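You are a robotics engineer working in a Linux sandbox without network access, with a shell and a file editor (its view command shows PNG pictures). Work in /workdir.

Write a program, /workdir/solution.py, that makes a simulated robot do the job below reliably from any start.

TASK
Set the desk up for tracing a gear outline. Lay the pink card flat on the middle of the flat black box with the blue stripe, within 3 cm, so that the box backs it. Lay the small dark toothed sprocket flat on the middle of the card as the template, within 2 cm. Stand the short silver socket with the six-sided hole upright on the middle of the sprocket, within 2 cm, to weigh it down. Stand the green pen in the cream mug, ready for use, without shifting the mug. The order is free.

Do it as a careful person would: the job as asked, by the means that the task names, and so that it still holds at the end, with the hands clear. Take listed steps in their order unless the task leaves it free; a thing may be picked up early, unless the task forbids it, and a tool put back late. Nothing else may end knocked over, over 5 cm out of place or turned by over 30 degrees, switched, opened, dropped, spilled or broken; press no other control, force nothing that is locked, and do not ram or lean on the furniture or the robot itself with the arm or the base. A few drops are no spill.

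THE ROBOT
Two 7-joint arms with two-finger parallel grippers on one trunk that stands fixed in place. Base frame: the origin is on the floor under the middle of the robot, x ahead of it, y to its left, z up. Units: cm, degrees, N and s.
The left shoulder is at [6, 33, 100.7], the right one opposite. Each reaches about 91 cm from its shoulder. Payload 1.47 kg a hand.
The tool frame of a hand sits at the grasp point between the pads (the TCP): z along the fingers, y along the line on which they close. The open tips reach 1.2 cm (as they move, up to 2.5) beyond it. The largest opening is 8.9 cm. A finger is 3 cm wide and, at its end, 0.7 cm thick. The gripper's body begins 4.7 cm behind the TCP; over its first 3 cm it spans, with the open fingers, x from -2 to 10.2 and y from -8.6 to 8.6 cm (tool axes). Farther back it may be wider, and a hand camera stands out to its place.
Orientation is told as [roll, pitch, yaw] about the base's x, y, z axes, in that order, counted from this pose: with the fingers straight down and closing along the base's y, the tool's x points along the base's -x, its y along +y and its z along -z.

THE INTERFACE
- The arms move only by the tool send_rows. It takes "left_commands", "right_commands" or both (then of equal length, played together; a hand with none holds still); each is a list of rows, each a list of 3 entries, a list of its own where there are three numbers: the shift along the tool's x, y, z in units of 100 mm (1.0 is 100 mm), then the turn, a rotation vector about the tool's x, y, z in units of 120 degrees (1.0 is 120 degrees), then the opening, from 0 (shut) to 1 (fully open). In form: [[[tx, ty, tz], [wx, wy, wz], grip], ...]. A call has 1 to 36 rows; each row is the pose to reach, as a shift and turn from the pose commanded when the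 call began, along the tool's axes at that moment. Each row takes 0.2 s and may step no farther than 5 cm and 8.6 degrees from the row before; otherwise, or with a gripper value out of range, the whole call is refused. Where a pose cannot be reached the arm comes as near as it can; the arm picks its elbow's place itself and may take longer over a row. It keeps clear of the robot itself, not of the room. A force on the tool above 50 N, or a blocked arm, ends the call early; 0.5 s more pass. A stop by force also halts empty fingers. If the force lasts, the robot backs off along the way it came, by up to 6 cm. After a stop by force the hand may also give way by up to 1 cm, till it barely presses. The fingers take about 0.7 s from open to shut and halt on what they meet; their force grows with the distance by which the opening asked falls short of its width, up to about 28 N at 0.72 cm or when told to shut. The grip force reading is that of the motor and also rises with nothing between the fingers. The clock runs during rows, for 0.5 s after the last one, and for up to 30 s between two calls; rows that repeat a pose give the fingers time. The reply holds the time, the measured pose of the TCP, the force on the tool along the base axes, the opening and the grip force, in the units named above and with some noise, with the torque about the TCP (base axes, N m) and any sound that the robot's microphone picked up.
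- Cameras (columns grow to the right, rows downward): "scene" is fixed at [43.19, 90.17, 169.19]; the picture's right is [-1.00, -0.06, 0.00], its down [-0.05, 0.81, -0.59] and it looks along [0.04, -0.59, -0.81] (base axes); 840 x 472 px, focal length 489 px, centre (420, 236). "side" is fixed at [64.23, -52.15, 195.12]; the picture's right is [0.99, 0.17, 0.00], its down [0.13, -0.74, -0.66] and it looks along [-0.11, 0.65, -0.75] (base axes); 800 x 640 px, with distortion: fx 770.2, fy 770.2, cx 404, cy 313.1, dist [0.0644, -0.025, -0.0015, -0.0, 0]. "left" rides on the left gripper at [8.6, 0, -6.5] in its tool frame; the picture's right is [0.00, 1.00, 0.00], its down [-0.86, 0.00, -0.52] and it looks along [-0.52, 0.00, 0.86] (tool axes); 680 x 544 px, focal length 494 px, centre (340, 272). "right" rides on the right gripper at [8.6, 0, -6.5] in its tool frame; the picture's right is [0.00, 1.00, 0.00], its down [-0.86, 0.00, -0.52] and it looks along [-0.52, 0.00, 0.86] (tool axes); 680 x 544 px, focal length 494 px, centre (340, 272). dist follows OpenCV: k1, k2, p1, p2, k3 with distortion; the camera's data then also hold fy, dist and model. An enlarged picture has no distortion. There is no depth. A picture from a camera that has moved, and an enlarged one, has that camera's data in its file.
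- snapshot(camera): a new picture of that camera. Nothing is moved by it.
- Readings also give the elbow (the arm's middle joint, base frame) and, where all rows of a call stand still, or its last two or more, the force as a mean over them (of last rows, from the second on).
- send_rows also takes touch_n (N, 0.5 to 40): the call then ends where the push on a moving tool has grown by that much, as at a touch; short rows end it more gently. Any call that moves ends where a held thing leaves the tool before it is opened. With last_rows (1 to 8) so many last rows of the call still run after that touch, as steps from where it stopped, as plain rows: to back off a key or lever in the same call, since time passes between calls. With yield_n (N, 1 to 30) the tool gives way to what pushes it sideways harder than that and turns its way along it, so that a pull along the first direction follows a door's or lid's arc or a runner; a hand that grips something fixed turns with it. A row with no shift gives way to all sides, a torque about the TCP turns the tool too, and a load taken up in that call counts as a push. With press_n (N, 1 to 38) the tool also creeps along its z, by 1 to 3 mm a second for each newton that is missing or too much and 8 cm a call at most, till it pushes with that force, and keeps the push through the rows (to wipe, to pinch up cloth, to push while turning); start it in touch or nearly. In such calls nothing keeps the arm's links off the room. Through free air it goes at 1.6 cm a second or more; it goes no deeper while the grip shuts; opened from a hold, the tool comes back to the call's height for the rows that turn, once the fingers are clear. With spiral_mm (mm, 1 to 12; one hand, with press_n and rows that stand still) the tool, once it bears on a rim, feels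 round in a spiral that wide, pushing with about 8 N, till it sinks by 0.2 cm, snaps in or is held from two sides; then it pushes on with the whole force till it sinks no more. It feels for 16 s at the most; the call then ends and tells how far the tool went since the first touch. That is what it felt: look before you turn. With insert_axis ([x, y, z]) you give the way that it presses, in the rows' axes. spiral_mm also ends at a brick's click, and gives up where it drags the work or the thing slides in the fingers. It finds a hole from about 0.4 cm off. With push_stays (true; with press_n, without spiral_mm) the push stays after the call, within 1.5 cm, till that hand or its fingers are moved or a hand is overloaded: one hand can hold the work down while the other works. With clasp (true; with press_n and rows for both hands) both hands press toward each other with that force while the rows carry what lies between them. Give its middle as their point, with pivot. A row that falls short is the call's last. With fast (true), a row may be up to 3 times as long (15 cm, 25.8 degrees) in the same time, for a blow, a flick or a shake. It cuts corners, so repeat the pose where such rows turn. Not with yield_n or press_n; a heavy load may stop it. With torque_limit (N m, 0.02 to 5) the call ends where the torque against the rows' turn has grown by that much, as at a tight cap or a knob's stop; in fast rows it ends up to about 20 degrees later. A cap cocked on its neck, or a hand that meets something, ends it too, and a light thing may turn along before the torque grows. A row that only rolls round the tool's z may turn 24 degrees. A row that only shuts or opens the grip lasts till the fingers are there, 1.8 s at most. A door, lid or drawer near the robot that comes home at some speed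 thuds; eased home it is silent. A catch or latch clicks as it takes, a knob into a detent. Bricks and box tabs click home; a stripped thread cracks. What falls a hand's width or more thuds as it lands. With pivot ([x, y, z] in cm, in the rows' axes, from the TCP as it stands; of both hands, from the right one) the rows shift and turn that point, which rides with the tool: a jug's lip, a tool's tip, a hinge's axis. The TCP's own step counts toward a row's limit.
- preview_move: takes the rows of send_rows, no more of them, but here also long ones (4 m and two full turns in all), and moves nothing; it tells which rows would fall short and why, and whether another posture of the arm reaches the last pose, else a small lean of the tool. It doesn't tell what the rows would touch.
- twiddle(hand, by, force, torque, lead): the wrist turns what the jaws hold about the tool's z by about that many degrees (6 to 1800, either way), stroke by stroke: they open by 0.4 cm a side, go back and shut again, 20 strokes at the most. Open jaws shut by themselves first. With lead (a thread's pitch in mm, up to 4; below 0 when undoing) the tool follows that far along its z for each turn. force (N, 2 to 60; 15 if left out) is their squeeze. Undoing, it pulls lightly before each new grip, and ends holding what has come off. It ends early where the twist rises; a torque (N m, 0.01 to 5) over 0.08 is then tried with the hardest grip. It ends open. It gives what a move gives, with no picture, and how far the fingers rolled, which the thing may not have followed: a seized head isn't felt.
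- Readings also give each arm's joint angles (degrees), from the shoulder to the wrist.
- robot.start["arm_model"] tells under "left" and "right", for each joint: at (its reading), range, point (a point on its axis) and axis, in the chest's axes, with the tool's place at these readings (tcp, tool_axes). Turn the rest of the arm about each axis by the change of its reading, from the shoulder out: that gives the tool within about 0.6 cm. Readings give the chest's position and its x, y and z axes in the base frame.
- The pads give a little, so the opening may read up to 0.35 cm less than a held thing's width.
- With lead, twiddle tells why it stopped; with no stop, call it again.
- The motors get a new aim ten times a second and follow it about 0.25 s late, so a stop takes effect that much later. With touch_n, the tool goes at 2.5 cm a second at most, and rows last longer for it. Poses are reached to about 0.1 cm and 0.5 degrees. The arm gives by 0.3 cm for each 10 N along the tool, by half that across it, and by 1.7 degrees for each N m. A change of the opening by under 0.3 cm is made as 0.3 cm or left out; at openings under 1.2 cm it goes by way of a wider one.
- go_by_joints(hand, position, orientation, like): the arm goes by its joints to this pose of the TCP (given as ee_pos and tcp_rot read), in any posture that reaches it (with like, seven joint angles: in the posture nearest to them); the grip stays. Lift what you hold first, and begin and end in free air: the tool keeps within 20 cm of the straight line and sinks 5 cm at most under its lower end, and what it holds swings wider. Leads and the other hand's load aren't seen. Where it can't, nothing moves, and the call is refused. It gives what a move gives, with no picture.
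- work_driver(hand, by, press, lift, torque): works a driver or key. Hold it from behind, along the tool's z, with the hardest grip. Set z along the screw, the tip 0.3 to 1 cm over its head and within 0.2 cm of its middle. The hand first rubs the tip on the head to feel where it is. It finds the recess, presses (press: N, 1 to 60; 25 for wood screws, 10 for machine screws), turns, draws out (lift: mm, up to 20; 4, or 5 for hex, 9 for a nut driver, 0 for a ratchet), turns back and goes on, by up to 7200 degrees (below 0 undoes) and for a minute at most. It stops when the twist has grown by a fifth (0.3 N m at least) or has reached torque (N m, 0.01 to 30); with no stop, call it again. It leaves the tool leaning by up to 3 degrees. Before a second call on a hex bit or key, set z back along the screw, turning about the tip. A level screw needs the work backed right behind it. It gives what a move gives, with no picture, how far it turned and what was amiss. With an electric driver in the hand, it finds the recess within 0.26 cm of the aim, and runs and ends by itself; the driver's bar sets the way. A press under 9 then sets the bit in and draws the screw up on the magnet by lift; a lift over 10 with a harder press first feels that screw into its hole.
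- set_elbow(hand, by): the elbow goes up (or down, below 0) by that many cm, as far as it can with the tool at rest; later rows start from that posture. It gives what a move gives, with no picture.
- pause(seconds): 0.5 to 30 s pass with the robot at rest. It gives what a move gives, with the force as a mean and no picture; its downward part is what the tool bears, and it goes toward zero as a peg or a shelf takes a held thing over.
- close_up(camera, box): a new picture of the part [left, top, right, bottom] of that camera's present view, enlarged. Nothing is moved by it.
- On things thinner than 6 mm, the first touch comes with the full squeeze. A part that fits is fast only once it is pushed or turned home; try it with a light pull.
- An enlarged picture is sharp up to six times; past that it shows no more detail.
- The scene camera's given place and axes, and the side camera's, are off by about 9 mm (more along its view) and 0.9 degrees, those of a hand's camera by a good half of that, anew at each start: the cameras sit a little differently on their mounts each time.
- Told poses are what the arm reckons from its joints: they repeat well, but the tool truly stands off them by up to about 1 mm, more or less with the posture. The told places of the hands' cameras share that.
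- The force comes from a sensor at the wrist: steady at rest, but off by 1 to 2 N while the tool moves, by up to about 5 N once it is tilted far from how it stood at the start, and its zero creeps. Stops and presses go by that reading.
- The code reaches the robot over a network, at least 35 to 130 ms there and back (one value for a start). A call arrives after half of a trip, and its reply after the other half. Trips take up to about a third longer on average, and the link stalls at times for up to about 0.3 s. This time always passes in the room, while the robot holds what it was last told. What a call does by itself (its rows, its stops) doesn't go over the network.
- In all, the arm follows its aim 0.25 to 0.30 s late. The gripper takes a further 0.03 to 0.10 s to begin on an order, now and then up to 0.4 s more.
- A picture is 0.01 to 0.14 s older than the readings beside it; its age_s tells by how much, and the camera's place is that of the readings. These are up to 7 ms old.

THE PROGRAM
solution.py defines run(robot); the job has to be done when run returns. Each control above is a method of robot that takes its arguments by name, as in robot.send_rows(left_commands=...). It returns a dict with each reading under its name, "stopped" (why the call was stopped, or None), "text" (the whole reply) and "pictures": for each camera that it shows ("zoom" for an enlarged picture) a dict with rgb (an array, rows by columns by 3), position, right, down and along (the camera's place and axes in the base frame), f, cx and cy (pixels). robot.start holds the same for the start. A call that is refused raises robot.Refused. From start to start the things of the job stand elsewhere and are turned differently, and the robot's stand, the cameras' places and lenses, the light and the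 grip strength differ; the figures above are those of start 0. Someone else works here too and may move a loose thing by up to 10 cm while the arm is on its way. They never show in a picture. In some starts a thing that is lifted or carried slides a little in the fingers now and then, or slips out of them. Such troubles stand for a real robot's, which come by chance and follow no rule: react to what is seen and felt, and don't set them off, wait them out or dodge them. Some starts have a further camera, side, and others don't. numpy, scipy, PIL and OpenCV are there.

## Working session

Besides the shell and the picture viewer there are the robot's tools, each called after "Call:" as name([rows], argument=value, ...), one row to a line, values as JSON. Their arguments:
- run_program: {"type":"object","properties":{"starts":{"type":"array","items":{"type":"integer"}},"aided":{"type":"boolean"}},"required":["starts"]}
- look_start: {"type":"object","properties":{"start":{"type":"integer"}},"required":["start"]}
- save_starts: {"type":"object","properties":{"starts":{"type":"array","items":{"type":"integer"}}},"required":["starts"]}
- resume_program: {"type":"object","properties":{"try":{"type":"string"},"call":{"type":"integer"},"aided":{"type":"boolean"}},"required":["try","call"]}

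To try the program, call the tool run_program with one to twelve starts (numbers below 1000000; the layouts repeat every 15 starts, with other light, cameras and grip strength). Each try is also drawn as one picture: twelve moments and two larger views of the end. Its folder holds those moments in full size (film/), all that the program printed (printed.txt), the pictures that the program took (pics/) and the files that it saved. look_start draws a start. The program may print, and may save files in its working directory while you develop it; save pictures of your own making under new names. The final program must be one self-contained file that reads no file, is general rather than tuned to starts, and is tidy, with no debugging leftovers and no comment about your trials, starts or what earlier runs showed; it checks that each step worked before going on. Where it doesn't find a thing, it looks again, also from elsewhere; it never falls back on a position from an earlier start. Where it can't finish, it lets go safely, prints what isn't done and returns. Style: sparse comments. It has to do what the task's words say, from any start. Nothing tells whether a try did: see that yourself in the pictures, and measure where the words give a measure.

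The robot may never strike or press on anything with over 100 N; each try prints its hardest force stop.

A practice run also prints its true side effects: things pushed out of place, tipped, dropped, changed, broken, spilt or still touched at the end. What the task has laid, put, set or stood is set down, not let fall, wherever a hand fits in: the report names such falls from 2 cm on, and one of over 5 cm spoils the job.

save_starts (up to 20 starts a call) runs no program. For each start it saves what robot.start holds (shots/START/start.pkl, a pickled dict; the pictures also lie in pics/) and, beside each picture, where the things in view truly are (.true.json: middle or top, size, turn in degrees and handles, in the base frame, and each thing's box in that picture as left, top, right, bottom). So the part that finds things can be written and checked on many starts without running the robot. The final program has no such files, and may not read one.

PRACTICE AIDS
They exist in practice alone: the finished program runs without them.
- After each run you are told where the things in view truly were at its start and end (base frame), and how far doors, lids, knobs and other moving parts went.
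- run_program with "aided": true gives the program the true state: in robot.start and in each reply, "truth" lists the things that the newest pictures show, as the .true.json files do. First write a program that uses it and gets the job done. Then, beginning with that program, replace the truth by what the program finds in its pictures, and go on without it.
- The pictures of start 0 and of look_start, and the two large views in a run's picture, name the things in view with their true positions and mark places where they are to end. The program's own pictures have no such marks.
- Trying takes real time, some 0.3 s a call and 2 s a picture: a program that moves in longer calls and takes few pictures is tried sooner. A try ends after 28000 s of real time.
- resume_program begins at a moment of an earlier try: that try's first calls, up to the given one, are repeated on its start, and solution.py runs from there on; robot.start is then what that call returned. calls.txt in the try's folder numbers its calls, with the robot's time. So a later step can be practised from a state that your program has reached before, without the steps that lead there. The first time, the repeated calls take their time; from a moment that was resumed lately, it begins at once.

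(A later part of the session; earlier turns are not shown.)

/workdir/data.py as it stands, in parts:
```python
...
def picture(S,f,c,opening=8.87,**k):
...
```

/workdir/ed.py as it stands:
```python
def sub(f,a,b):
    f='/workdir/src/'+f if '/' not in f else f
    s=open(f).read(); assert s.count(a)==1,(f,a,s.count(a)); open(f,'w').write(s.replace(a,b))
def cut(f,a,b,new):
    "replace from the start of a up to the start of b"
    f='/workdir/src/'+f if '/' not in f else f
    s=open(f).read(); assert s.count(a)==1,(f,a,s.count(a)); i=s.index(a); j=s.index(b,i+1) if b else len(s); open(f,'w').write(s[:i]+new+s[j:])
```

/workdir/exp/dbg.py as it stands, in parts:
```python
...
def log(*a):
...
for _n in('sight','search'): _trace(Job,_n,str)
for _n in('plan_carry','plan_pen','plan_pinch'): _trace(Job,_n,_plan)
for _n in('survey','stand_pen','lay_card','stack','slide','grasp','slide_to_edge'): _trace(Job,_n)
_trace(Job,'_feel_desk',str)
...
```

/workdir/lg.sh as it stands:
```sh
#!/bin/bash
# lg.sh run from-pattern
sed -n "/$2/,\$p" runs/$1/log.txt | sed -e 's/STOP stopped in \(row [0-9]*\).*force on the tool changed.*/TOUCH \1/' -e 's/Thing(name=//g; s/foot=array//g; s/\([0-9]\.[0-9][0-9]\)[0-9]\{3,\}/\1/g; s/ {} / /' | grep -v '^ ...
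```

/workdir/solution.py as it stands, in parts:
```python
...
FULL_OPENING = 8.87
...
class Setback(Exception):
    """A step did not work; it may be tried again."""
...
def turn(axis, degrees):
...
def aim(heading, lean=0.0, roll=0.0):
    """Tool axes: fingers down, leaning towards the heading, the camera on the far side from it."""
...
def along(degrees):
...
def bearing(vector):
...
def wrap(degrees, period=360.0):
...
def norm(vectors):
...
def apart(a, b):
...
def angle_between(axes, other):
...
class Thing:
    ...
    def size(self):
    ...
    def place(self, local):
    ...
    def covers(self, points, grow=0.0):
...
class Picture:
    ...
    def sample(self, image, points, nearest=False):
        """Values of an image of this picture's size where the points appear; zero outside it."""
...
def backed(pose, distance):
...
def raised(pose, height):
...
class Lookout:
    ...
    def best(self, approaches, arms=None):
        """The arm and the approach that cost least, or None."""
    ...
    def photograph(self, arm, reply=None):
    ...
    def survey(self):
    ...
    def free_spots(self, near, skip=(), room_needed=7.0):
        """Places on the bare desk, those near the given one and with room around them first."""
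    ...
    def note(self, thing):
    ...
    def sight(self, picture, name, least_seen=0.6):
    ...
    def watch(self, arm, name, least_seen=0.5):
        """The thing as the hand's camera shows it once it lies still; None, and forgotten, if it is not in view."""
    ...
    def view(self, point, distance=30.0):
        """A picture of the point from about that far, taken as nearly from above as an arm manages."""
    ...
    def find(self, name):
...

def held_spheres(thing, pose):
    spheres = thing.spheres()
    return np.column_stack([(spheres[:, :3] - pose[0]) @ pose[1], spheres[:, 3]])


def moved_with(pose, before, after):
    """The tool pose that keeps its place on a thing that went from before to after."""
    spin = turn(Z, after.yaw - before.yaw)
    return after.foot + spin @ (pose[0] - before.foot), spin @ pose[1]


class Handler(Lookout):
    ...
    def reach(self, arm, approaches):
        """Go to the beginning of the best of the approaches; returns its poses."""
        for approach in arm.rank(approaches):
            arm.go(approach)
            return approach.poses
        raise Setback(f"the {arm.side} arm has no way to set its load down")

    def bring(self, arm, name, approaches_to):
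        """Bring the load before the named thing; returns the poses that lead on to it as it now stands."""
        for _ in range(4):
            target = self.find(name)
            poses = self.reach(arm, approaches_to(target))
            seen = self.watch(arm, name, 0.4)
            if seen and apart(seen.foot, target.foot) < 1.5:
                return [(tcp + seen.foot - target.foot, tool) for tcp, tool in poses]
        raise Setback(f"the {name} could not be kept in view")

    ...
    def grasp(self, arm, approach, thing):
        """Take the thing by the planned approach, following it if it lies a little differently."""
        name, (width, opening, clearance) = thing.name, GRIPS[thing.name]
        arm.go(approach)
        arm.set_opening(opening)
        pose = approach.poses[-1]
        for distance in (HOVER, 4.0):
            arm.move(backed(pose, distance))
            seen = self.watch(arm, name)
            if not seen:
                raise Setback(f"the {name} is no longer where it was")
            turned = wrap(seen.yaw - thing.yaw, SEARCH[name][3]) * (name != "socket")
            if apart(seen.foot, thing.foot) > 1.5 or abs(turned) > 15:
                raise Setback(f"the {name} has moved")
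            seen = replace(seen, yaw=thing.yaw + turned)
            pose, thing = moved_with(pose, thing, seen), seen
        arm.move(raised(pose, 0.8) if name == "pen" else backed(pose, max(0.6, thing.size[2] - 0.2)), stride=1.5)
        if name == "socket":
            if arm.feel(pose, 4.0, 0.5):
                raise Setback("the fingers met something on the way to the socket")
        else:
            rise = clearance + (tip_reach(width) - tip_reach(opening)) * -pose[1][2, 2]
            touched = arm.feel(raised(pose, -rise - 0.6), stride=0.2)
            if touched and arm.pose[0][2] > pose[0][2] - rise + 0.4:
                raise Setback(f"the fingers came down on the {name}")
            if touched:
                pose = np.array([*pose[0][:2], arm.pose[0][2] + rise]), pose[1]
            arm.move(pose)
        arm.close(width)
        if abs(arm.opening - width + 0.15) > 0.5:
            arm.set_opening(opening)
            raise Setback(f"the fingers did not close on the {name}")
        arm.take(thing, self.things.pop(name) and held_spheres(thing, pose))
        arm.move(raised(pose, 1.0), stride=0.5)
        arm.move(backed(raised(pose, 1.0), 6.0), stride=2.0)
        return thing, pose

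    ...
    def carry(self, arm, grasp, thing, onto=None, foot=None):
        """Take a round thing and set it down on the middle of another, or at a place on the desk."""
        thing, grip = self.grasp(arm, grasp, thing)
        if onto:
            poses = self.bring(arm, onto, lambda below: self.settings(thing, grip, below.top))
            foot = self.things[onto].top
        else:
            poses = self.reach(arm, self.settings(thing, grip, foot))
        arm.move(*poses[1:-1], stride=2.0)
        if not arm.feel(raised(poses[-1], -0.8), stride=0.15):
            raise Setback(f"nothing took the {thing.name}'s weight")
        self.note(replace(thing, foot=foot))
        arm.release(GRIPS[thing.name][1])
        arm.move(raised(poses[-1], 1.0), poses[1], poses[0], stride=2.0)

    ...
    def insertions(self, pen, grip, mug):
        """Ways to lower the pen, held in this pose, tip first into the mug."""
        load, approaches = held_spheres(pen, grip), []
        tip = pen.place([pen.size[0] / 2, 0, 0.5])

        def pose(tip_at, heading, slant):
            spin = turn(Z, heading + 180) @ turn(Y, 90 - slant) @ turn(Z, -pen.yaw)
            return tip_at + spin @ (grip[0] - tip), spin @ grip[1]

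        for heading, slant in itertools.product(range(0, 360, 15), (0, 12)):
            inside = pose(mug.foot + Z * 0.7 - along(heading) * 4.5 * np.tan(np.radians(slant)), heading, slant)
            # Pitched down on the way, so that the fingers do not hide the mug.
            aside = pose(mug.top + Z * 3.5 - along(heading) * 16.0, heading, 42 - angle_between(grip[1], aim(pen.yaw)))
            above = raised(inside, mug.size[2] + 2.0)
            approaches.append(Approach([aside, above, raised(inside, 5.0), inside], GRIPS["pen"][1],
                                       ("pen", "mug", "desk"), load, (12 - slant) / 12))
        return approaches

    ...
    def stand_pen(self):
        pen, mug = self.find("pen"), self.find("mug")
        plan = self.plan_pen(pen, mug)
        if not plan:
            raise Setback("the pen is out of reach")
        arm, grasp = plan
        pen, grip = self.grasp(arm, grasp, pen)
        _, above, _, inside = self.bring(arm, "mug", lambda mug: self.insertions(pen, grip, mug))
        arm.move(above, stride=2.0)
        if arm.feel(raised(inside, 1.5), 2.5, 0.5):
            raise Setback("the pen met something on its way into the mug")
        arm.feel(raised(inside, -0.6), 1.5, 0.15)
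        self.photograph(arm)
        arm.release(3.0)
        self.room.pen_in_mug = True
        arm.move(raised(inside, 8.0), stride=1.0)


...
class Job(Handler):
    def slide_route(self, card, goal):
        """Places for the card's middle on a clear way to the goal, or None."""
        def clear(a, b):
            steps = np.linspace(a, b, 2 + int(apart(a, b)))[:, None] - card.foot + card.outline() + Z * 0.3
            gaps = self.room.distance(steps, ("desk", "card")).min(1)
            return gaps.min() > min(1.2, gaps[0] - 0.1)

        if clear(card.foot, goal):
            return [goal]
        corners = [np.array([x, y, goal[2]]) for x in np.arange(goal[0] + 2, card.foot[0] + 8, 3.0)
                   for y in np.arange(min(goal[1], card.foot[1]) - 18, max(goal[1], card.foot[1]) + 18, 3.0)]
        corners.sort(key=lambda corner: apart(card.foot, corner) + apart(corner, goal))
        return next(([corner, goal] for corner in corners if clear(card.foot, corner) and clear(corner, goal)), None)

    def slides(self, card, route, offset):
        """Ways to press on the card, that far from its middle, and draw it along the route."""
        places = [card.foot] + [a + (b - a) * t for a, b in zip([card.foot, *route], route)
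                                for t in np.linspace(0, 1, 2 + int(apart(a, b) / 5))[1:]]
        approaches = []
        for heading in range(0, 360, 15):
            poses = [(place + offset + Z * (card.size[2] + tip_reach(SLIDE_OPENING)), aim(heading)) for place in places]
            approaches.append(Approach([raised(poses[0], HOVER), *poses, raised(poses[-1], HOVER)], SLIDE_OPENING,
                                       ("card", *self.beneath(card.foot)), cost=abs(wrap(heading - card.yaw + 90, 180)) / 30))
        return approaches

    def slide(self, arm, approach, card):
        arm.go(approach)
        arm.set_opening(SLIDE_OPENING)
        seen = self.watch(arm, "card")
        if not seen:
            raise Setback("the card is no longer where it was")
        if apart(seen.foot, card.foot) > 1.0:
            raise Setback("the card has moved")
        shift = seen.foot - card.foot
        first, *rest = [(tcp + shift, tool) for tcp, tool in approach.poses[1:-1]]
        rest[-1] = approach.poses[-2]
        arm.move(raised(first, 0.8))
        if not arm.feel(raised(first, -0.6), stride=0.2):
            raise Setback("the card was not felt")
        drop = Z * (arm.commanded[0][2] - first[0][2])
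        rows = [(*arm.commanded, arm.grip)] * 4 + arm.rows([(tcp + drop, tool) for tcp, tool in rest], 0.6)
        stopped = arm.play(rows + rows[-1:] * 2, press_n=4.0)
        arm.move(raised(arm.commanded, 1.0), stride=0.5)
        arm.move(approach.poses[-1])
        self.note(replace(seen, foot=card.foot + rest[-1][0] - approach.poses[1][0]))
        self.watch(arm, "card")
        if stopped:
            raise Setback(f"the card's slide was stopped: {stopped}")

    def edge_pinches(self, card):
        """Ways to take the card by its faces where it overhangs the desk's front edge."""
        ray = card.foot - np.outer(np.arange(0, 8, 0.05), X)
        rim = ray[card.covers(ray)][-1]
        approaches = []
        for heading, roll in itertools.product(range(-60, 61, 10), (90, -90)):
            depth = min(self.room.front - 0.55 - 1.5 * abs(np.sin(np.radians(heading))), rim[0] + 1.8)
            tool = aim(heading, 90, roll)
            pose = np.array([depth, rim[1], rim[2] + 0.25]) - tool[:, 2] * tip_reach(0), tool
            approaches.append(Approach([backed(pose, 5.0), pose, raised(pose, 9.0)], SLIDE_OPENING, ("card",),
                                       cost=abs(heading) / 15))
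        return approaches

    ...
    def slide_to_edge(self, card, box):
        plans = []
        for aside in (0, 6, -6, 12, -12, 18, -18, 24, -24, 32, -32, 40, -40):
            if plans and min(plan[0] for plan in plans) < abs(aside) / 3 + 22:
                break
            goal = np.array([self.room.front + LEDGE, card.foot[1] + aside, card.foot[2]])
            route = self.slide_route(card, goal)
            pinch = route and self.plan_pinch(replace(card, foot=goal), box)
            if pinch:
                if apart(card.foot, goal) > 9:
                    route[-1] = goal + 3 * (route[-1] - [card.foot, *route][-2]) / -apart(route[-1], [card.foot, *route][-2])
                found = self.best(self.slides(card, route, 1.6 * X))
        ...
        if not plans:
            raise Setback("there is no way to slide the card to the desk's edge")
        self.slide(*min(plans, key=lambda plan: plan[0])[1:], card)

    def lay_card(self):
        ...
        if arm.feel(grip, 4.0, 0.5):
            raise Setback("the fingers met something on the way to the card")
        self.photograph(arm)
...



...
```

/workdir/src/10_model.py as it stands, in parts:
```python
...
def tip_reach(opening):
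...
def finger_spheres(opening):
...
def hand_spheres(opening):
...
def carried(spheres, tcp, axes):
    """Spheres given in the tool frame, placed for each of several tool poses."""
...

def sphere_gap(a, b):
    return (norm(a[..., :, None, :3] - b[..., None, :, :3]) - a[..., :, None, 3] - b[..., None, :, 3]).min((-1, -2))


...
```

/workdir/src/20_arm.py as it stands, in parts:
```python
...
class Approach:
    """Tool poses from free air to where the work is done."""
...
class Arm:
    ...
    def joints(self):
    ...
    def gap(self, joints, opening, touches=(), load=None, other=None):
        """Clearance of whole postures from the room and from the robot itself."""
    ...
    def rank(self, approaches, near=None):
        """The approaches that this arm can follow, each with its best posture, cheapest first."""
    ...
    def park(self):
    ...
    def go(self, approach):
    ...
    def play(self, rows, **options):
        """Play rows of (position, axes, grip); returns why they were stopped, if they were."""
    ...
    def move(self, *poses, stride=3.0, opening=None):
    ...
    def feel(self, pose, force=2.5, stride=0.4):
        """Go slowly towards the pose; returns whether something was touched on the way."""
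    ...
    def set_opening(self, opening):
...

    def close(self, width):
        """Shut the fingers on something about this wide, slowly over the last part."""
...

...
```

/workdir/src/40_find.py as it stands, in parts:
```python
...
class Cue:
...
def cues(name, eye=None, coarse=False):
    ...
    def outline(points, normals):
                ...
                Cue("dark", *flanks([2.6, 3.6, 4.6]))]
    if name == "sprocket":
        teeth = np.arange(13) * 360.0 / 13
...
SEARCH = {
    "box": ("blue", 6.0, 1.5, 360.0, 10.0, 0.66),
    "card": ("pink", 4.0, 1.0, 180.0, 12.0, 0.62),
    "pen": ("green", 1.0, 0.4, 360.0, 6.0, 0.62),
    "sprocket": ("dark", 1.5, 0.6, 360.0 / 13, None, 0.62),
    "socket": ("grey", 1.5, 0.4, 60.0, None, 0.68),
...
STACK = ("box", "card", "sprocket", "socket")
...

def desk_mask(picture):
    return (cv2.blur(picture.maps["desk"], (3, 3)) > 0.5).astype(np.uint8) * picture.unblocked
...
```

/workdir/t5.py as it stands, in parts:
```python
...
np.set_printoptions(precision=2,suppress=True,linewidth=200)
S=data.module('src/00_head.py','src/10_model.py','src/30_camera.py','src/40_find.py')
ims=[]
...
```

View /workdir/v/a.png

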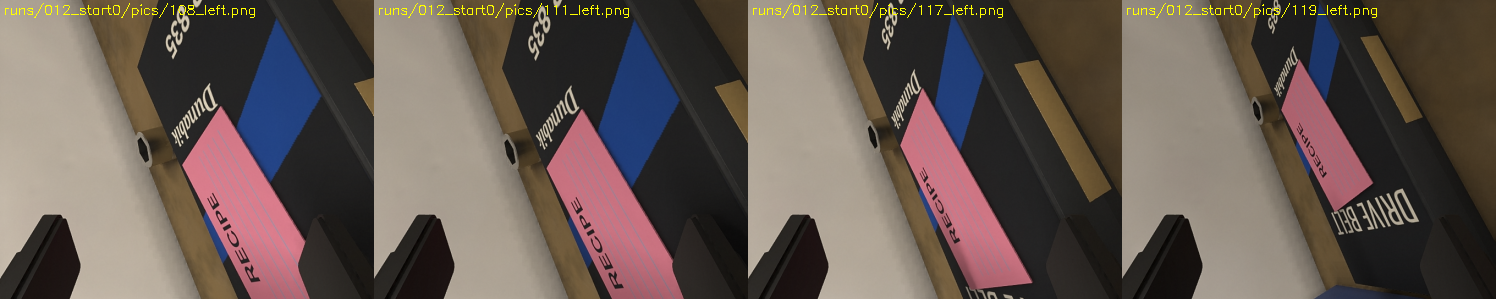

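```bash
cd /workdir && python3 - <<'E'
from ed import *
cut('20_arm.py','    def close(self',None,'''    def shut(self):
        self.play([(*self.commanded, 0.0)])
        self.play([(*self.commanded, 0.0)] * 2)

    def take(self, thing, grip):
        self.held, self.load = (thing, grip), held_spheres(thing, grip)

    def release(self, opening, steps=6):
        self.held = self.load = None
        grips = np.linspace(self.opening + 0.4, opening, steps) / FULL_OPENING
        self.play([(*self.commanded, min(grip, 1.0)) for grip in grips])


''')
sub('10_model.py','def sphere_gap','''def held_spheres(thing, pose):
    spheres = thing.spheres()
    return np.column_stack([(spheres[:, :3] - pose[0]) @ pose[1], spheres[:, 3]])


def sphere_gap''')
E
cat > src/60_work.py <<'E'
# ---------------------------------------------------------------- picking and placing

# Width between the pads, opening on the way in, and height of the fingertips above the thing's foot.
GRIPS = {"pen": (1.1, 3.6, 0.06), "sprocket": (7.2, FULL_OPENING, 0.06), "socket": (4.2, 7.1, 0.7)}
LEANS = {"pen": (0, 10, 20), "sprocket": (0, -8, 8, -15, 15, -22), "socket": (0, -10, 10, -20, 20, -30, -40, -50)}
PEN_GRIP = 4.6
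HOVER = 10.0


def tips_on(point, heading, lean, opening):
    """The tool pose whose fingertips come down on the point's level, with the point between their lowest parts."""
    tool, side = aim(heading, lean), 1.0 if lean >= 0 else -1.0
    corner = point - side * along(heading) * np.interp(abs(lean), [0, 12, 45], [1.5, 0.6, 0.0])
    return corner - tool @ [1.5 * side, 0, tip_reach(opening)], tool


def moved_with(pose, before, after):
    """The tool pose that keeps its place on a thing that went from before to after."""
    spin = turn(Z, after.yaw - before.yaw)
    return after.foot + spin @ (pose[0] - before.foot), spin @ pose[1]


class Handler(Lookout):
    """Takes things from above and sets them down."""

    def beneath(self, point):
        return ("desk", *(name for name in STACK if name in self.things and self.things[name].covers(point)))

    def reach(self, arm, approaches):
        """Go to the beginning of the best of the approaches; returns its poses."""
        for approach in arm.rank(approaches):
            arm.go(approach)
            return approach.poses
        raise Setback(f"the {arm.side} arm has no way to set its load down")

    def bring(self, arm, name, approaches_to):
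        """Bring the load before the named thing; returns the poses that lead on to it as it now stands."""
        for _ in range(4):
            target = self.find(name)
            poses = self.reach(arm, approaches_to(target))
            seen = self.watch(arm, name, 0.4)
            if seen and apart(seen.foot, target.foot) < 1.5:
                return [(tcp + seen.foot - target.foot, tool) for tcp, tool in poses]
        raise Setback(f"the {name} could not be kept in view")

    def grasps(self, thing, lean):
        width, opening, clearance = GRIPS[thing.name]
        if thing.name == "pen":
            holds = [(thing.place(-PEN_GRIP * X), thing.yaw)]
        elif thing.name == "sprocket":
            # Two teeth face each other squarely when a tooth or a notch points along the heading.
            holds = [(thing.foot + along(heading) * 0.44 * (-1) ** k * (lean != 0), heading)
                     for k in range(26) for heading in [thing.yaw + k * 180 / 13]]
        else:
            holds = [(thing.foot, heading) for heading in np.arange(0, 360, 15.0)]
        poses = [tips_on(point + Z * clearance, heading, lean, width) for point, heading in holds]
        return [Approach([backed(pose, HOVER), backed(pose, 4.0), pose], opening,
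                         (thing.name, *self.beneath(thing.foot)), cost=abs(lean) / 8) for pose in poses]

    def settings(self, thing, grip, foot):
        """Ways to set a thing, held in this pose, down as it stood before."""
        load, touches = held_spheres(thing, grip), (thing.name, *self.beneath(foot))
        poses = [moved_with(grip, thing, replace(thing, foot=foot, yaw=yaw)) for yaw in np.arange(0, 360, 15.0)]
        return [Approach([backed(pose, 14.0), backed(pose, 7.0), raised(pose, 1.0), pose], GRIPS[thing.name][1],
                         touches, load) for pose in poses]

    def insertions(self, pen, grip, mug):
        """Ways to lower the pen, held in this pose, tip first into the mug."""
        load, tip = held_spheres(pen, grip), pen.place([pen.size[0] / 2, 0, 0.5])

        def pose(tip_at, heading, slant):
            spin = turn(Z, heading + 180) @ turn(Y, 90 - slant) @ turn(Z, -pen.yaw)
            return tip_at + spin @ (grip[0] - tip), spin @ grip[1]

        approaches = []
        for heading, slant in itertools.product(range(0, 360, 15), (0, 12)):
            inside = pose(mug.foot + Z * 0.7 - along(heading) * 4.5 * np.tan(np.radians(slant)), heading, slant)
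            # Pitched down on the way, so that the fingers do not hide the mug.
            aside = pose(mug.top + Z * 3.5 - along(heading) * 17.0, heading, 44 - angle_between(grip[1], aim(pen.yaw)))
            approaches.append(Approach([aside, raised(inside, mug.size[2] + 2.0), raised(inside, 5.0), inside],
                                       GRIPS["pen"][1], ("pen", "mug", "desk"), load, (12 - slant) / 12))
        return approaches

    def plan_grasp(self, thing, sequel):
        """The arm and grasp from which one of the sequel's approaches can best follow, or None."""
        plans = []
        for lean in LEANS[thing.name]:
            if plans and min(plan[0] for plan in plans) < abs(lean) / 8 + 9:
                break
            for arm in self.arms:
                for grasp in arm.rank(self.grasps(thing, lean))[:1]:
                    for after in arm.rank(sequel(grasp.poses[-1]), grasp.joints)[:1]:
                        plans.append((grasp.cost + after.cost, arm, grasp))
        return min(plans, key=lambda plan: plan[0])[1:] if plans else None

    def grasp(self, arm, approach, thing):
        """Take the thing by the planned approach, following it if it lies a little differently."""
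        name, (width, opening, clearance) = thing.name, GRIPS[thing.name]
        arm.go(approach)
        arm.set_opening(opening)
        pose = approach.poses[-1]
        for distance in (HOVER, 4.0):
            arm.move(backed(pose, distance))
            seen = self.watch(arm, name)
            if not seen:
                raise Setback(f"the {name} is no longer where it was")
            turned = wrap(seen.yaw - thing.yaw, SEARCH[name][3]) * (name != "socket")
            if apart(seen.foot, thing.foot) > 1.5 or abs(turned) > 15:
                raise Setback(f"the {name} has moved")
            seen = replace(seen, yaw=thing.yaw + turned)
            pose, thing = moved_with(pose, thing, seen), seen
        if name == "socket":
            arm.move(backed(pose, 3.6))
            if arm.feel(pose, 4.0, 0.5):
                raise Setback("the fingers met something on the way to the socket")
        else:
            # The fingertips advance as they shut: feel the surface, then rise by that much.
            rise = clearance + (tip_reach(width) - tip_reach(opening)) * -pose[1][2, 2]
            arm.move(raised(pose, thing.size[2] + 0.4 - rise), stride=1.5)
            if arm.feel(raised(pose, -rise - 0.6), stride=0.2):
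                felt = arm.pose[0][2] + rise - pose[0][2]
                if felt > 0.4:
                    raise Setback(f"the fingers came down on the {name}")
                pose, thing = raised(pose, felt), replace(thing, foot=thing.foot + Z * felt)
            arm.move(pose)
        arm.shut()
        if abs(arm.opening - width + 0.1) > 0.5:
            arm.set_opening(opening)
            raise Setback(f"the fingers did not close on the {name}")
        del self.things[name]
        arm.take(thing, pose)
        arm.move(raised(pose, 1.0), stride=0.5)
        arm.move(backed(raised(pose, 1.0), 6.0), stride=2.0)

    def set_down(self, arm, poses):
        thing, grip = arm.held
        hover, half_way, above, pose = poses
        arm.move(half_way, above, stride=2.0)
        if not arm.feel(raised(pose, -0.8), stride=0.15):
            raise Setback(f"nothing took the {thing.name}'s weight")
        spin = pose[1] @ grip[1].T
        self.note(replace(thing, foot=pose[0] + spin @ (thing.foot - grip[0]), yaw=thing.yaw + bearing(spin[:, 0])))
        arm.release(GRIPS[thing.name][1])
        arm.move(above, half_way, hover, stride=2.0)
        self.watch(arm, thing.name)

    def set_aside(self, thing):
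        """Move a thing to a free place that both hands reach."""
        middle = np.array([self.room.front + 20, 0.0])
        for foot in self.free_spots(middle, (thing.name,), thing.size[0] / 2 + 3.5)[:90:6]:
            plan = apart(foot, thing.foot) > 6 and self.plan_grasp(thing, lambda grip: self.settings(thing, grip, foot))
            if plan:
                self.grasp(*plan, thing)
                return self.set_down(plan[0], self.reach(plan[0], self.settings(*plan[0].held, foot)))
        raise Setback(f"the {thing.name} is out of reach")

    def stack(self, name, onto):
        thing, below = self.find(name), self.find(onto)
        plan = self.plan_grasp(thing, lambda grip: self.settings(thing, grip, below.top))
        if not plan:
            return self.set_aside(thing)
        arm = plan[0]
        self.grasp(*plan, thing)
        self.set_down(arm, self.bring(arm, onto, lambda below: self.settings(*arm.held, below.top)))

    def stand_pen(self):
        pen, mug = self.find("pen"), self.find("mug")
        plan = self.plan_grasp(pen, lambda grip: self.insertions(pen, grip, mug))
        if not plan:
            return self.set_aside(pen)
        arm = plan[0]
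        self.grasp(*plan, pen)
        aside, above, _, inside = self.bring(arm, "mug", lambda mug: self.insertions(*arm.held, mug))
        arm.move(above, stride=2.0)
        if arm.feel(raised(inside, 1.5), 2.5, 0.5):
            raise Setback("the pen met something on its way into the mug")
        arm.feel(raised(inside, -1.2), 1.5, 0.15)
        arm.release(3.0)
        self.room.pen_in_mug = True
        self.last_seen["pen"] = replace(pen, foot=self.things["mug"].foot)
        arm.move(raised(inside, 6.0), stride=1.0)
        arm.move(above, aside)
        self.check_pen(self.photograph(arm))

    def check_pen(self, picture):
        mug = self.sight(picture, "mug", 0.4)
        self.room.pen_in_mug = bool(mug) and green_within_rim(picture, mug) > 0.3


E
cat > src/70_card.py <<'E'
# ---------------------------------------------------------------- the card

# How far inside the desk's edge the card's middle stays while the rest overhangs.
LEDGE = 1.1
CARD_OPENING = 3.6


class CardHandler(Handler):
    """Slides the card over the desk's front edge, takes it there by its faces and lays it down."""

    def slide_route(self, card, goal):
        """Places for the card's middle on a clear way to the goal, or None."""
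        def clear(a, b):
            steps = np.linspace(a, b, 2 + int(apart(a, b)))[:, None] - card.foot + card.outline() + Z * 0.3
            gaps = self.room.distance(steps, ("desk", "card")).min(1)
            return gaps.min() > min(1.2, gaps[0] - 0.1)

        if clear(card.foot, goal):
            return [goal]
        corners = [np.array([x, y, goal[2]]) for x in np.arange(goal[0] + 2, card.foot[0] + 8, 3.0)
                   for y in np.arange(min(goal[1], card.foot[1]) - 18, max(goal[1], card.foot[1]) + 18, 3.0)]
        corners.sort(key=lambda corner: apart(card.foot, corner) + apart(corner, goal))
        return next(([corner, goal] for corner in corners if clear(card.foot, corner) and clear(corner, goal)), None)

    def slides(self, card, route, offset):
        """Ways to press on the card, that far from its middle, and draw it along the route."""
        places = [card.foot] + [a + (b - a) * t for a, b in zip([card.foot, *route], route)
                                for t in np.linspace(0, 1, 2 + int(apart(a, b) / 5))[1:]]
        approaches = []
        for heading, lean in itertools.product(range(0, 360, 15), (0, -15)):
            poses = [tips_on(place + offset + Z * card.size[2], heading, lean, CARD_OPENING) for place in places]
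            cost = abs(wrap(heading - card.yaw + 90, 180)) / 30 + abs(lean) / 4
            approaches.append(Approach([backed(poses[0], HOVER), *poses, backed(poses[-1], HOVER)], CARD_OPENING,
                                       ("card", *self.beneath(card.foot)), cost=cost))
        return approaches

    def slide(self, arm, approach, card):
        arm.go(approach)
        arm.set_opening(CARD_OPENING)
        seen = self.watch(arm, "card")
        if not seen or apart(seen.foot, card.foot) > 1.0:
            raise Setback("the card is no longer where it was")
        first, *rest = [(tcp + seen.foot - card.foot, tool) for tcp, tool in approach.poses[1:-1]]
        rest[-1] = approach.poses[-2]
        arm.move(raised(first, 0.8))
        if not arm.feel(raised(first, -0.6), stride=0.2):
            raise Setback("the card was not felt")
        drop = arm.commanded[0][2] - first[0][2]
        rows = [(*arm.commanded, arm.grip)] * 4 + arm.rows([raised(pose, drop) for pose in rest], 0.6)
        stopped = arm.play(rows + rows[-1:] * 2, press_n=4.0)
        self.note(replace(seen, foot=seen.foot + (arm.pose[0] - first[0]) * [1, 1, 0]))
        arm.move(raised(arm.commanded, 1.0), stride=0.5)
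        arm.move(backed(arm.commanded, HOVER - 1))
        self.watch(arm, "card")
        if stopped:
            raise Setback(f"the card's slide was stopped: {stopped}")

    def edge_pinches(self, card):
        """Ways to take the card by its faces where it overhangs the desk's front edge."""
        ray = card.foot - np.outer(np.arange(0, 8, 0.05), X)
        rim = ray[card.covers(ray)][-1]
        approaches = []
        for heading, roll in itertools.product(range(-60, 61, 10), (90, -90)):
            depth = min(self.room.front - 0.55 - 1.5 * abs(np.sin(np.radians(heading))), rim[0] + 1.8)
            tool = aim(heading, 90, roll)
            pose = np.array([depth, rim[1], rim[2] + 0.2]) - tool[:, 2] * tip_reach(0), tool
            approaches.append(Approach([backed(pose, 6.0), pose, raised(pose, 7.0)], CARD_OPENING, ("card",),
                                       cost=abs(heading) / 12))
        return approaches

    def layings(self, card, grip, foot, yaw):
        """Ways to bring the card, held in this pose, down at the foot with its far edge first."""
        load, touches, approaches = held_spheres(card, grip), ("card", *self.beneath(foot)), []
        for spin, share, pitch in itertools.product(np.arange(0, 360, 15.0), (0.0, 0.5), (26, 32, 38)):
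            laid = replace(card, foot=foot, yaw=yaw + spin)
            tcp, tool = moved_with(grip, card, laid)
            heading, inward = bearing(tool[:, 2]), bearing(foot - tcp - tool[:, 2] * tip_reach(0))
            skew = share * wrap(inward - heading)
            downhill = along(heading + skew)
            tilt = np.degrees(np.arcsin(np.sin(np.radians(pitch)) / np.cos(np.radians(skew))))
            corners = laid.outline(count=8)
            hinge, tip = corners[(corners @ downhill).argmax()], turn(np.cross(Z, downhill), tilt)
            # The far edge creeps on a little as the card is let down.
            pose = hinge + tip @ (tcp - hinge) - 0.8 * along(inward), tip @ tool
            steep = turn(np.cross(Z, along(heading)), 50) @ tool
            cost = 3 * abs(np.sin(np.radians(spin))) + (tip @ (foot - hinge))[2] + abs(pitch - 32) / 6
            approaches.append(Approach([(foot - 17 * steep[:, 2], steep), raised(pose, 1.5), pose], CARD_OPENING,
                                       touches, load, cost))
        return approaches

    def lay_down(self, arm, poses):
        """Rest the card's far edge, then let its near edge down on the lower finger and draw that away."""
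        card, grip = arm.held
        hover, above, pose = poses
        foot = hover[0] + 17 * hover[1][:, 2]
        arm.move(above, stride=2.0)
        arm.feel(raised(pose, -0.8), 1.5, 0.15)
        tcp, tool = arm.commanded

        def room_below(opening):
            spheres = carried(np.vstack([finger_spheres(opening), hand_spheres(opening)]), tcp[None], tool[None])
            return self.room.gap(spheres, ("card",))[0]

        opening = next((wide for wide in np.arange(FULL_OPENING, 2.0, -0.3) if room_below(wide) > 0.3), 2.0)
        arm.release(opening, 12)
        self.last_seen["card"] = replace(card, foot=foot)
        low = tcp - Z * np.clip(room_below(opening) - 0.4, 0.0, 2.0)
        back = along(bearing(tool[:, 2])) * 3.5
        arm.move((low, tool), (low - back, tool), stride=0.5)
        arm.move(backed((low - back, tool), 3.0), hover)
        self.watch(arm, "card")

    def plan_pinch(self, card, box):
        plans = []
        for arm in self.arms:
            for pinch in arm.rank(self.edge_pinches(card))[:2]:
                for laying in arm.rank(self.layings(card, pinch.poses[1], box.top, box.yaw), pinch.joints)[:1]:
                    plans.append((pinch.cost + laying.cost, arm, pinch))
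        return min(plans, key=lambda plan: plan[0], default=None)

    def slide_to_edge(self, card, box):
        plans = []
        for aside in (0, 6, -6, 12, -12, 18, -18, 24, -24, 32, -32, 40, -40):
            if plans and min(plan[0] for plan in plans) < abs(aside) / 3 + 24:
                break
            goal = np.array([self.room.front + LEDGE, card.foot[1] + aside, card.foot[2]])
            route = self.slide_route(card, goal)
            pinch = route and self.plan_pinch(replace(card, foot=goal), box)
            if pinch:
                if apart(card.foot, goal) > 9:
                    route[-1] = goal + 1.5 * X
                found = self.best(self.slides(card, route, 1.6 * X))
                if found:
                    plans.append((pinch[0] + found[1].cost + abs(aside) / 3 + 3 * len(route), *found))
        if not plans:
            raise Setback("there is no way to slide the card to the desk's edge")
        self.slide(*min(plans, key=lambda plan: plan[0])[1:], card)

    def lay_card(self):
        card, box = self.find("card"), self.find("box")
        if box.covers(card.foot):
            found = self.best(self.slides(card, [box.top], np.zeros(3)))
            if not found:
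                raise Setback("the card is out of reach")
            return self.slide(*found, card)
        plan = card.foot[0] < self.room.front + LEDGE + 0.5 and self.plan_pinch(card, box)
        if not plan:
            return self.slide_to_edge(card, box)
        _, arm, pinch = plan
        _, grip, lifted = pinch.poses
        arm.set_opening(CARD_OPENING)
        arm.go(pinch)
        if arm.feel(grip, 4.0, 0.5):
            raise Setback("the fingers met something on the way to the card")
        arm.shut()
        del self.things["card"]
        if not 0.1 < arm.opening < 0.5:
            arm.set_opening(CARD_OPENING)
            raise Setback("the fingers did not close on the card")
        arm.take(card, grip)
        arm.move(lifted, stride=1.5)
        self.lay_down(arm, self.bring(arm, "box", lambda box: self.layings(card, grip, box.top, box.yaw)))


E
cat > src/80_job.py <<'E'
# ---------------------------------------------------------------- the job

class Job(CardHandler):
    def recover(self):
        for arm in self.arms:
            if arm.held and arm.opening < 0.1:
                self.last_seen[arm.held[0].name] = replace(arm.held[0], foot=np.array([*arm.pose[0][:2], self.room.level]))
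                arm.held = arm.load = None
            if arm.gap(arm.joints[None], arm.opening, load=arm.load)[0] < 3:
                arm.move(raised(arm.pose, 11.0) if arm.held else backed(arm.pose, 6.0), stride=2.0)
E
python3 - <<'E'
from ed import *
sub('40_find.py','def desk_mask','''def green_within_rim(picture, mug):
    """The area of the mug's mouth, in square cm, that shows green."""
    spots = np.stack(np.meshgrid(*[np.arange(-3.9, 4, 0.1)] * 2, 0.0), -1).reshape(-1, 3)
    green = picture.sample(picture.maps["green"] * picture.unblocked, mug.top + spots[norm(spots) < 3.9])
    return float((green > 0.5).sum() * 0.01)


def desk_mask''')
sub('/workdir/exp/dbg.py',"for _n in('plan_carry','plan_pen','plan_pinch')","for _n in('plan_grasp','plan_pinch')")
sub('/workdir/exp/dbg.py',"'slide_to_edge'): _trace","'slide_to_edge','set_aside','set_down','lay_down','recover'): _trace")
E
cat >> exp/dbg.py <<'E'
_gw=green_within_rim
def green_within_rim(p,m): r=_gw(p,m); log('green',r); return r
E
cat > exp/r1.py <<'E'
def again(job,f,*a):
    for _ in range(4):
        try: return f(*a)
        except Setback as e:
            print('setback',str(e)[:90]); job.recover()
            if any(arm.held for arm in job.arms): raise
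@guarded
def run(robot):
    job=Job(robot)
    job.survey(); log(job.things, job.room.front, job.room.back, job.room.ends)
    for _ in range(3):
        if not job.room.pen_in_mug: again(job,job.stand_pen)
    for _ in range(6):
        if apart(job.find('card').foot,job.find('box').foot)>2: again(job,job.lay_card)
    for a,b in(('sprocket','card'),('socket','sprocket')):
        for _ in range(2):
            again(job,job.stack,a,b)
            if apart(job.last_seen[a].foot,job.last_seen[b].foot)<2: break
        job.things[a]=job.last_seen[a]
        p=job.view(job.last_seen[a].top,26)
    for n in STACK: job.sight(p,n)
    for arm in job.arms: arm.park()
E
cat src/*.py exp/dbg.py exp/r1.py > solution.py; python3 -c "import solution"
```

```text
(no output)
```

Call:
run_program(starts=[0,1,4,13], aided=true)

```text
start 0: the program ran to its end; ended at 163 s after 101 calls; force stops 0; side effects: job card is still touched; job card doesn't lie flat; picture: runs/013_start0/film.png
truly, at the start (base frame, cm): index card middle [44.9, 35.1, 82.1], turned -86.0 degrees; drive belt box middle [67.9, 38.4, 84.0], turned 1.0 degrees; thirteen-tooth sprocket middle [66.8, 3.9, 82.3], turned -155.0 degrees; socket middle [83.3, 29.1, 83.8], turned 174.0 degrees; pen middle [39.1, -1.5, 82.5], turned 55.0 degrees; mug middle [41.1, 62.9, 86.7], turned -86.0 degrees
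truly, at the end (base frame, cm): index card middle [62.8, 28.1, 95.4], turned -78.0 degrees; drive belt box middle [67.9, 38.4, 84.0], turned 1.0 degrees; thirteen-tooth sprocket middle [66.8, 3.9, 82.3], turned -155.0 degrees; socket middle [83.3, 29.1, 83.8], turned 174.0 degrees; pen middle [40.2, 65.3, 88.5], turned -58.0 degrees; mug middle [41.1, 62.9, 86.7], turned -86.0 degrees; ring binder middle [75.0, 60.0, 97.9], turned -90.0 degrees
truly, parts that move: key cabinet door turns from 0 (shut) to 105 (open) degrees: 0 at the start, 0 to 0 on the way, 0 at the end; desk chest top drawer slides from 0 (shut) to 416 (open) mm: 0 at the start, 0 to 0 on the way, 0 at the end
setback the box could not be kept in view
ENDED BY Setback('the box could not be kept in view')

start 1: the program ran to its end; ended at 204 s after 125 calls; force stops 0; side effects: socket was dropped, not set down; picture: runs/013_start1/film.png
truly, at the start (base frame, cm): index card middle [30.6, 0.2, 82.1], turned -86.0 degrees; drive belt box middle [56.3, -16.7, 84.0], turned -176.0 degrees; thirteen-tooth sprocket middle [36.9, -27.3, 82.3], turned 124.0 degrees; socket middle [77.8, 3.6, 83.8], turned 89.0 degrees; pen middle [33.2, -17.1, 82.5], turned 26.0 degrees; mug middle [34.6, 32.6, 86.7], turned -152.0 degrees
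truly, at the end (base frame, cm): index card middle [55.5, -16.5, 86.1], turned -101.0 degrees; drive belt box middle [56.3, -16.7, 84.0], turned -176.0 degrees; thirteen-tooth sprocket middle [55.6, -16.6, 86.5], turned 153.0 degrees; socket middle [75.5, 1.6, 83.8], turned 89.0 degrees; pen middle [35.4, 35.1, 89.2], turned -69.0 degrees; mug middle [34.6, 32.6, 86.7], turned -152.0 degrees
truly, parts that move: key cabinet door turns from 0 (shut) to 105 (open) degrees: 0 at the start, 0 to 0 on the way, 0 at the end; radio volume knob turns from 0 (shut) to 270 (open) degrees: 0 at the start, 0 to 0 on the way, 0 at the end; radio tuning knob turns from 0 (shut) to 270 (open) degrees: 0 at the start, 0 to 0 on the way, 0 at the end
setback the left arm was stopped: stopped in row 3 (left hand): the held thing left the tool; the 
ENDED BY Setback('the left arm was stopped: stopped in row 1 (left hand): the held thing left the tool; the commanded pose is now the measured one')

start 4: the program ran to its end; ended at 240 s after 145 calls; force stops 0; side effects: none; picture: runs/013_start4/film.png
truly, at the start (base frame, cm): index card middle [66.4, 37.5, 82.1], turned -86.0 degrees; drive belt box middle [62.9, -7.9, 84.0], turned -159.0 degrees; thirteen-tooth sprocket middle [41.9, -15.8, 82.3], turned -56.0 degrees; socket middle [66.7, 23.3, 83.8], turned 70.0 degrees; pen middle [43.1, 9.7, 82.5], turned 52.0 degrees; mug middle [36.7, 42.4, 86.7], turned -134.0 degrees
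truly, at the end (base frame, cm): index card middle [62.8, -8.3, 86.1], turned -71.0 degrees; drive belt box middle [62.9, -7.9, 84.0], turned -159.0 degrees; thirteen-tooth sprocket middle [62.3, -8.1, 86.5], turned -77.0 degrees; socket middle [66.7, 23.3, 83.8], turned 70.0 degrees; pen middle [38.4, 43.1, 88.5], turned 125.0 degrees; mug middle [36.7, 42.4, 86.7], turned -134.0 degrees; radio middle [77.2, -40.0, 91.6], turned -90.0 degrees; radio volume knob middle [72.0, -45.2, 87.6], turned to 0.0 degrees (shut 0.0, open 270.0); radio tuning knob middle [72.0, -49.9, 87.6], turned to 0.0 degrees (shut 0.0, open 270.0); torch middle [48.0, -46.5, 84.2], turned -90.0 degrees
truly, parts that move: radio volume knob turns from 0 (shut) to 270 (open) degrees: 0 at the start, 0 to 0 on the way, 0 at the end; radio tuning knob turns from 0 (shut) to 270 (open) degrees: 0 at the start, 0 to 0 on the way, 0 at the end; key cabinet door turns from 0 (shut) to 105 (open) degrees: 0 at the start, 0 to 0 on the way, 0 at the end; desk chest second drawer slides from 0 (shut) to 416 (open) mm: 0 at the start, 0 to 0 on the way, 0 at the end; desk chest top drawer slides from 0 (shut) to 416 (open) mm: 0 at the start, 0 to 0 on the way, 0 at the end
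setback the left arm was stopped: stopped (left hand): the held thing left the tool; the commanded
setback the sprocket is no longer where it was
setback the right arm was stopped: stopped in row 7 (right hand): the held thing left the tool; th
ENDED BY Setback('the right arm was stopped: stopped in row 3 (right hand): the held thing left the tool; the commanded pose is now the measured one')

start 13: the program ran to its end; ended at 267 s after 160 calls; force stops 0; side effects: none; picture: runs/013_start13/film.png
truly, at the start (base frame, cm): index card middle [61.0, 23.1, 82.1], turned -86.0 degrees; drive belt box middle [77.7, 8.4, 84.0], turned -166.0 degrees; thirteen-tooth sprocket middle [79.6, -14.4, 82.3], turned 40.0 degrees; socket middle [63.8, 45.2, 83.8], turned -166.0 degrees; pen middle [40.3, 2.4, 82.5], turned 174.0 degrees; mug middle [44.6, 49.0, 86.7], turned 90.0 degrees; ring binder middle [70.0, 60.0, 97.9], turned -90.0 degrees
truly, at the end (base frame, cm): index card middle [77.2, 8.0, 86.1], turned -75.0 degrees; drive belt box middle [77.7, 8.4, 84.0], turned -166.0 degrees; thirteen-tooth sprocket middle [77.3, 8.1, 86.5], turned -134.0 degrees; socket middle [77.6, 8.1, 88.6], turned 134.0 degrees; pen middle [44.2, 47.9, 88.5], turned -74.0 degrees; mug middle [44.6, 49.0, 86.7], turned 90.0 degrees
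truly, parts that move: radio volume knob turns from 0 (shut) to 270 (open) degrees: 0 at the start, 0 to 0 on the way, 0 at the end; key cabinet door turns from 0 (shut) to 105 (open) degrees: 0 at the start, 0 to 0 on the way, 0 at the end; desk chest top drawer slides from 0 (shut) to 416 (open) mm: 0 at the start, 0 to 0 on the way, 0 at the end; desk chest second drawer slides from 0 (shut) to 416 (open) mm: 0 at the start, 0 to 0 on the way, 0 at the end
```

```bash
cd /workdir && ./lg.sh 013_start1 ">> stack socket" 210 | grep -v "snapshot\|^  " | head -34;  grep -n -B7 -A3 "held thing left" runs/013_start4/log.txt | grep -v "snapshot\|!!\|>>\|<< \|  File\|  ~" | cut -c1-200 | head -44
```

```text
>> stack socket sprocket
>> plan_grasp 'socket', ([77.86,  3.69, 81.96]), yaw=0.0, score=1.0)
<< plan_grasp 0.1s ('left', 'cost 8.0 z[ 0.34  0.   -0.94] q[15, 47, 19, 59, -26, 59, -144]')
>> grasp 'socket', ([77.86,  3.69, 81.96]), yaw=0.0, score=1.0)
104 t178.4 go_by right 0 [46.24, -31.56, 119.87] [14.0, 28.4, 134.4] F [0.0, 0.1, 0.4] op 8.67 0.1 q [-54, -31, 52, 101, -6, 87, 45] 
105 t181.0 go_by right 0 [27.5, -45.38, 128.5] [-0.1, 15.1, 150.1] F [0.1, 0.3, -0.1] op 8.67 0.1 q [-30, -40, 0, 100, 0, 105, 0] 
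106 t183.7 go_by left 0 [50.47, 41.23, 119.03] [-15.6, -3.9, 140.9] F [-0.2, -0.5, 0.3] op 8.88 0.0 q [-16, -9, 12, 93, -12, 88, -45] 
107 t186.1 go_by left 0 [65.26, 21.2, 100.35] [-2.8, -15.2, 64.6] F [0.0, -0.2, 0.7] op 8.88 0.2 q [-2, 23, 24, 85, -25, 71, -89] 
108 t188.1 go_by left 0 [69.29, 2.27, 96.32] [0.9, -16.0, 2.7] F [-0.1, -0.4, 0.3] op 8.88 0.0 q [15, 40, 21, 67, -26, 64, -138] 
109 t189.0 go_by left 0 [74.5, 3.59, 94.81] [0.1, -20.0, 0.0] F [0.0, -1.1, -0.3] op 8.88 0.0 q [14, 47, 20, 59, -28, 60, -143] 
110 t190.1 send_ left 1 [74.51, 3.67, 94.87] [0.2, -20.0, 0.0] F [-0.1, -0.2, 0.3] op 7.08 0.0 q [14, 47, 20, 59, -28, 60, -143] 
111 t190.9 send_ left 1 [74.51, 3.67, 94.87] [0.2, -20.0, 0.0] F [-0.1, -0.3, 0.2] op 7.08 0.0 q [14, 47, 20, 59, -28, 60, -143] 
<< sight 0.1s None
113 pause {'seconds': 0.6}
<< sight 0.1s 'socket', ([77.47,  3.69, 81.96]), yaw=27.49, score=0.68)
115 pause {'seconds': 0.6}
<< sight 0.0s 'socket', ([77.48,  3.65, 81.96]), yaw=29.99, score=0.68)
117 t194.6 send_ left 2 [76.28, 3.63, 89.25] [0.2, -20.0, 0.0] F [-0.2, -0.8, 0.6] op 7.08 0.0 q [15, 54, 19, 56, -29, 55, -143] 
<< sight 0.1s 'socket', ([77.7 ,  3.7 , 81.96]), yaw=30.0, score=0.80)
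119 t195.6 send_ left 1 [76.55, 3.71, 88.81] [0.2, -20.0, 0.0] F [-0.1, -0.6, 0.6] op 7.08 0.0 q [15, 55, 19, 55, -29, 56, -143] 
120 t197.8 send_ left 8 {'touch_n': 4.0} [77.82, 3.72, 85.5] [0.2, -20.0, 0.0] F [0.1, -0.2, 0.4] op 7.08 0.1 q [16, 61, 18, 50, -29, 54, -144] 
121 t199.1 send_ left 1 [77.8, 3.7, 85.5] [0.2, -20.0, 0.0] F [-0.2, -0.3, 0.3] op 4.17 26.9 q [16, 61, 18, 50, -29, 54, -144] 
122 t200.1 send_ left 2 [77.8, 3.7, 85.5] [0.2, -20.0, 0.0] F [-0.2, -0.3, 0.2] op 4.17 26.7 q [16, 61, 18, 50, -29, 54, -144] 
123 t201.1 send_ left 2 [77.78, 3.72, 86.39] [0.1, -20.0, 0.0] F [-0.4, -0.2, -1.4] op 4.17 27.2 q [16, 60, 19, 50, -29, 55, -144] 
124 t202.7 send_ left 3 [75.78, 3.75, 92.19] [0.1, -20.1, 0.0] F [0.0, -0.2, 0.5] op 0.0 15.0 q [14, 51, 20, 56, -28, 58, -143] STOP stopped in row 3 (left hand): the held thing left the tool; the commanded pos
!! grasp the left arm was stopped: stopped in row 3 (left hand): the held thing left the tool; the commanded pose is now the measured one
!! stack the left arm was stopped: stopped in row 3 (left hand): the held thing left the tool; the commanded pose is now the measured one
>> recover
125 t203.5 send_ left 3 [75.2, 3.82, 93.64] [0.1, -19.9, 0.0] F [0.3, -0.4, 0.0] op 0.0 15.7 q [14, 49, 20, 58, -28, 59, -143] STOP stopped in row 1 (left hand): the held thing left the tool; the commanded pose
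!! recover the left arm was stopped: stopped in row 1 (left hand): the held thing left the tool; the commanded pose is now the measured one
Traceback (most recent call last):
<run_path>.Setback: the left arm was stopped: stopped in row 3 (left hand): the held thing left the tool; the commanded pose is now the measured one

During handling of the above exception, another exception occurred:
43-30 t55.6 send_ left 10 {'touch_n': 2.5} [40.27, 6.46, 84.43] [0.1, -0.1, 50.9] F [-0.1, 0.2, 0.9] op 3.56 0.0 q [12, 4, 25, 134, -3, 42, -89] STOP stopped in row 9 (left hand): the force on the too
44-31 t56.4 send_ left 1 {} [40.25, 6.47, 84.53] [0.2, -0.2, 50.9] F [0.1, 0.1, 0.1] op 3.6 0.2 q [12, 4, 25, 134, -3, 42, -89] 
45-32 t57.6 send_ left 1 {} [40.3, 6.52, 84.54] [0.0, 0.3, 50.9] F [-0.1, 0.0, 0.0] op 1.21 27.9 q [12, 4, 25, 134, -2, 42, -90] 
46-33 t58.7 send_ left 2 {} [40.3, 6.51, 84.54] [0.0, 0.3, 50.9] F [0.1, 0.2, 0.0] op 1.21 27.7 q [12, 4, 25, 134, -2, 42, -90] 
47-34 t59.7 send_ left 2 {} [40.34, 6.53, 85.54] [0.0, 0.3, 50.9] F [0.1, -0.2, -0.1] op 1.21 27.8 q [12, 3, 25, 134, -1, 44, -90] 
48-35 t60.9 send_ left 3 {} [40.29, 6.52, 91.54] [0.1, 0.3, 50.9] F [0.1, 0.0, -0.1] op 0.29 2.9 q [12, -4, 25, 130, 2, 54, -93] 
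50:36 t61.9 go_by left 0 {} [40.3, 6.51, 91.53] [0.0, 0.3, 50.9] F [0.2, 0.0, -0.1] op 0.0 22.5 q [12, -4, 25, 130, 2, 54, -93] STOP stopped (left hand): the held thing left the tool; the commanded po
--
257-141 t233.3 send_ right 3 {} [42.29, -16.23, 90.87] [-0.2, 0.3, 137.9] F [-0.2, -0.2, -1.4] op 7.2 27.6 q [7, -10, 18, 137, 3, 52, 64] 
259-142 t235.7 go_by right 0 {} [62.76, -8.35, 102.04] [0.3, 0.1, 123.3] F [-0.1, -0.3, -1.1] op 7.2 28.0 q [13, 31, 16, 66, -8, 84, 84] 
264:144 t238.3 send_ right 7 {} [62.74, -8.55, 89.23] [0.2, -0.3, 123.4] F [-1.3, -0.5, 4.8] op 0.0 22.2 q [12, 34, 15, 84, -9, 64, 85] STOP stopped in row 7 (right hand): the held thing left the tool
268:145 t239.6 send_ right 3 {} [62.76, -8.54, 93.75] [0.0, -0.1, 123.4] F [-0.2, -0.2, 0.8] op 0.0 21.8 q [12, 31, 15, 80, -8, 70, 84] STOP stopped in row 3 (right hand): the held thing left the tool
270-Traceback (most recent call last):
272-    try: return f(*a)
--
281-    try: r=f(self,*a,**k)
284-    arm.move(half_way, above, stride=2.0)
287-    raise Setback(f"the {self.side} arm was stopped: {stopped}")
288:<run_path>.Setback: the right arm was stopped: stopped in row 7 (right hand): the held thing left the tool; the commanded pose is now the measured one
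289-
290-During handling of the above exception, another exception occurred:
291-
--
303-    try: r=f(self,*a,**k)
306-    arm.move(raised(arm.pose, 11.0) if arm.held else backed(arm.pose, 6.0), stride=2.0)
309-    raise Setback(f"the {self.side} arm was stopped: {stopped}")
310:<run_path>.Setback: the right arm was stopped: stopped in row 3 (right hand): the held thing left the tool; the commanded pose is now the measured one
311-
```

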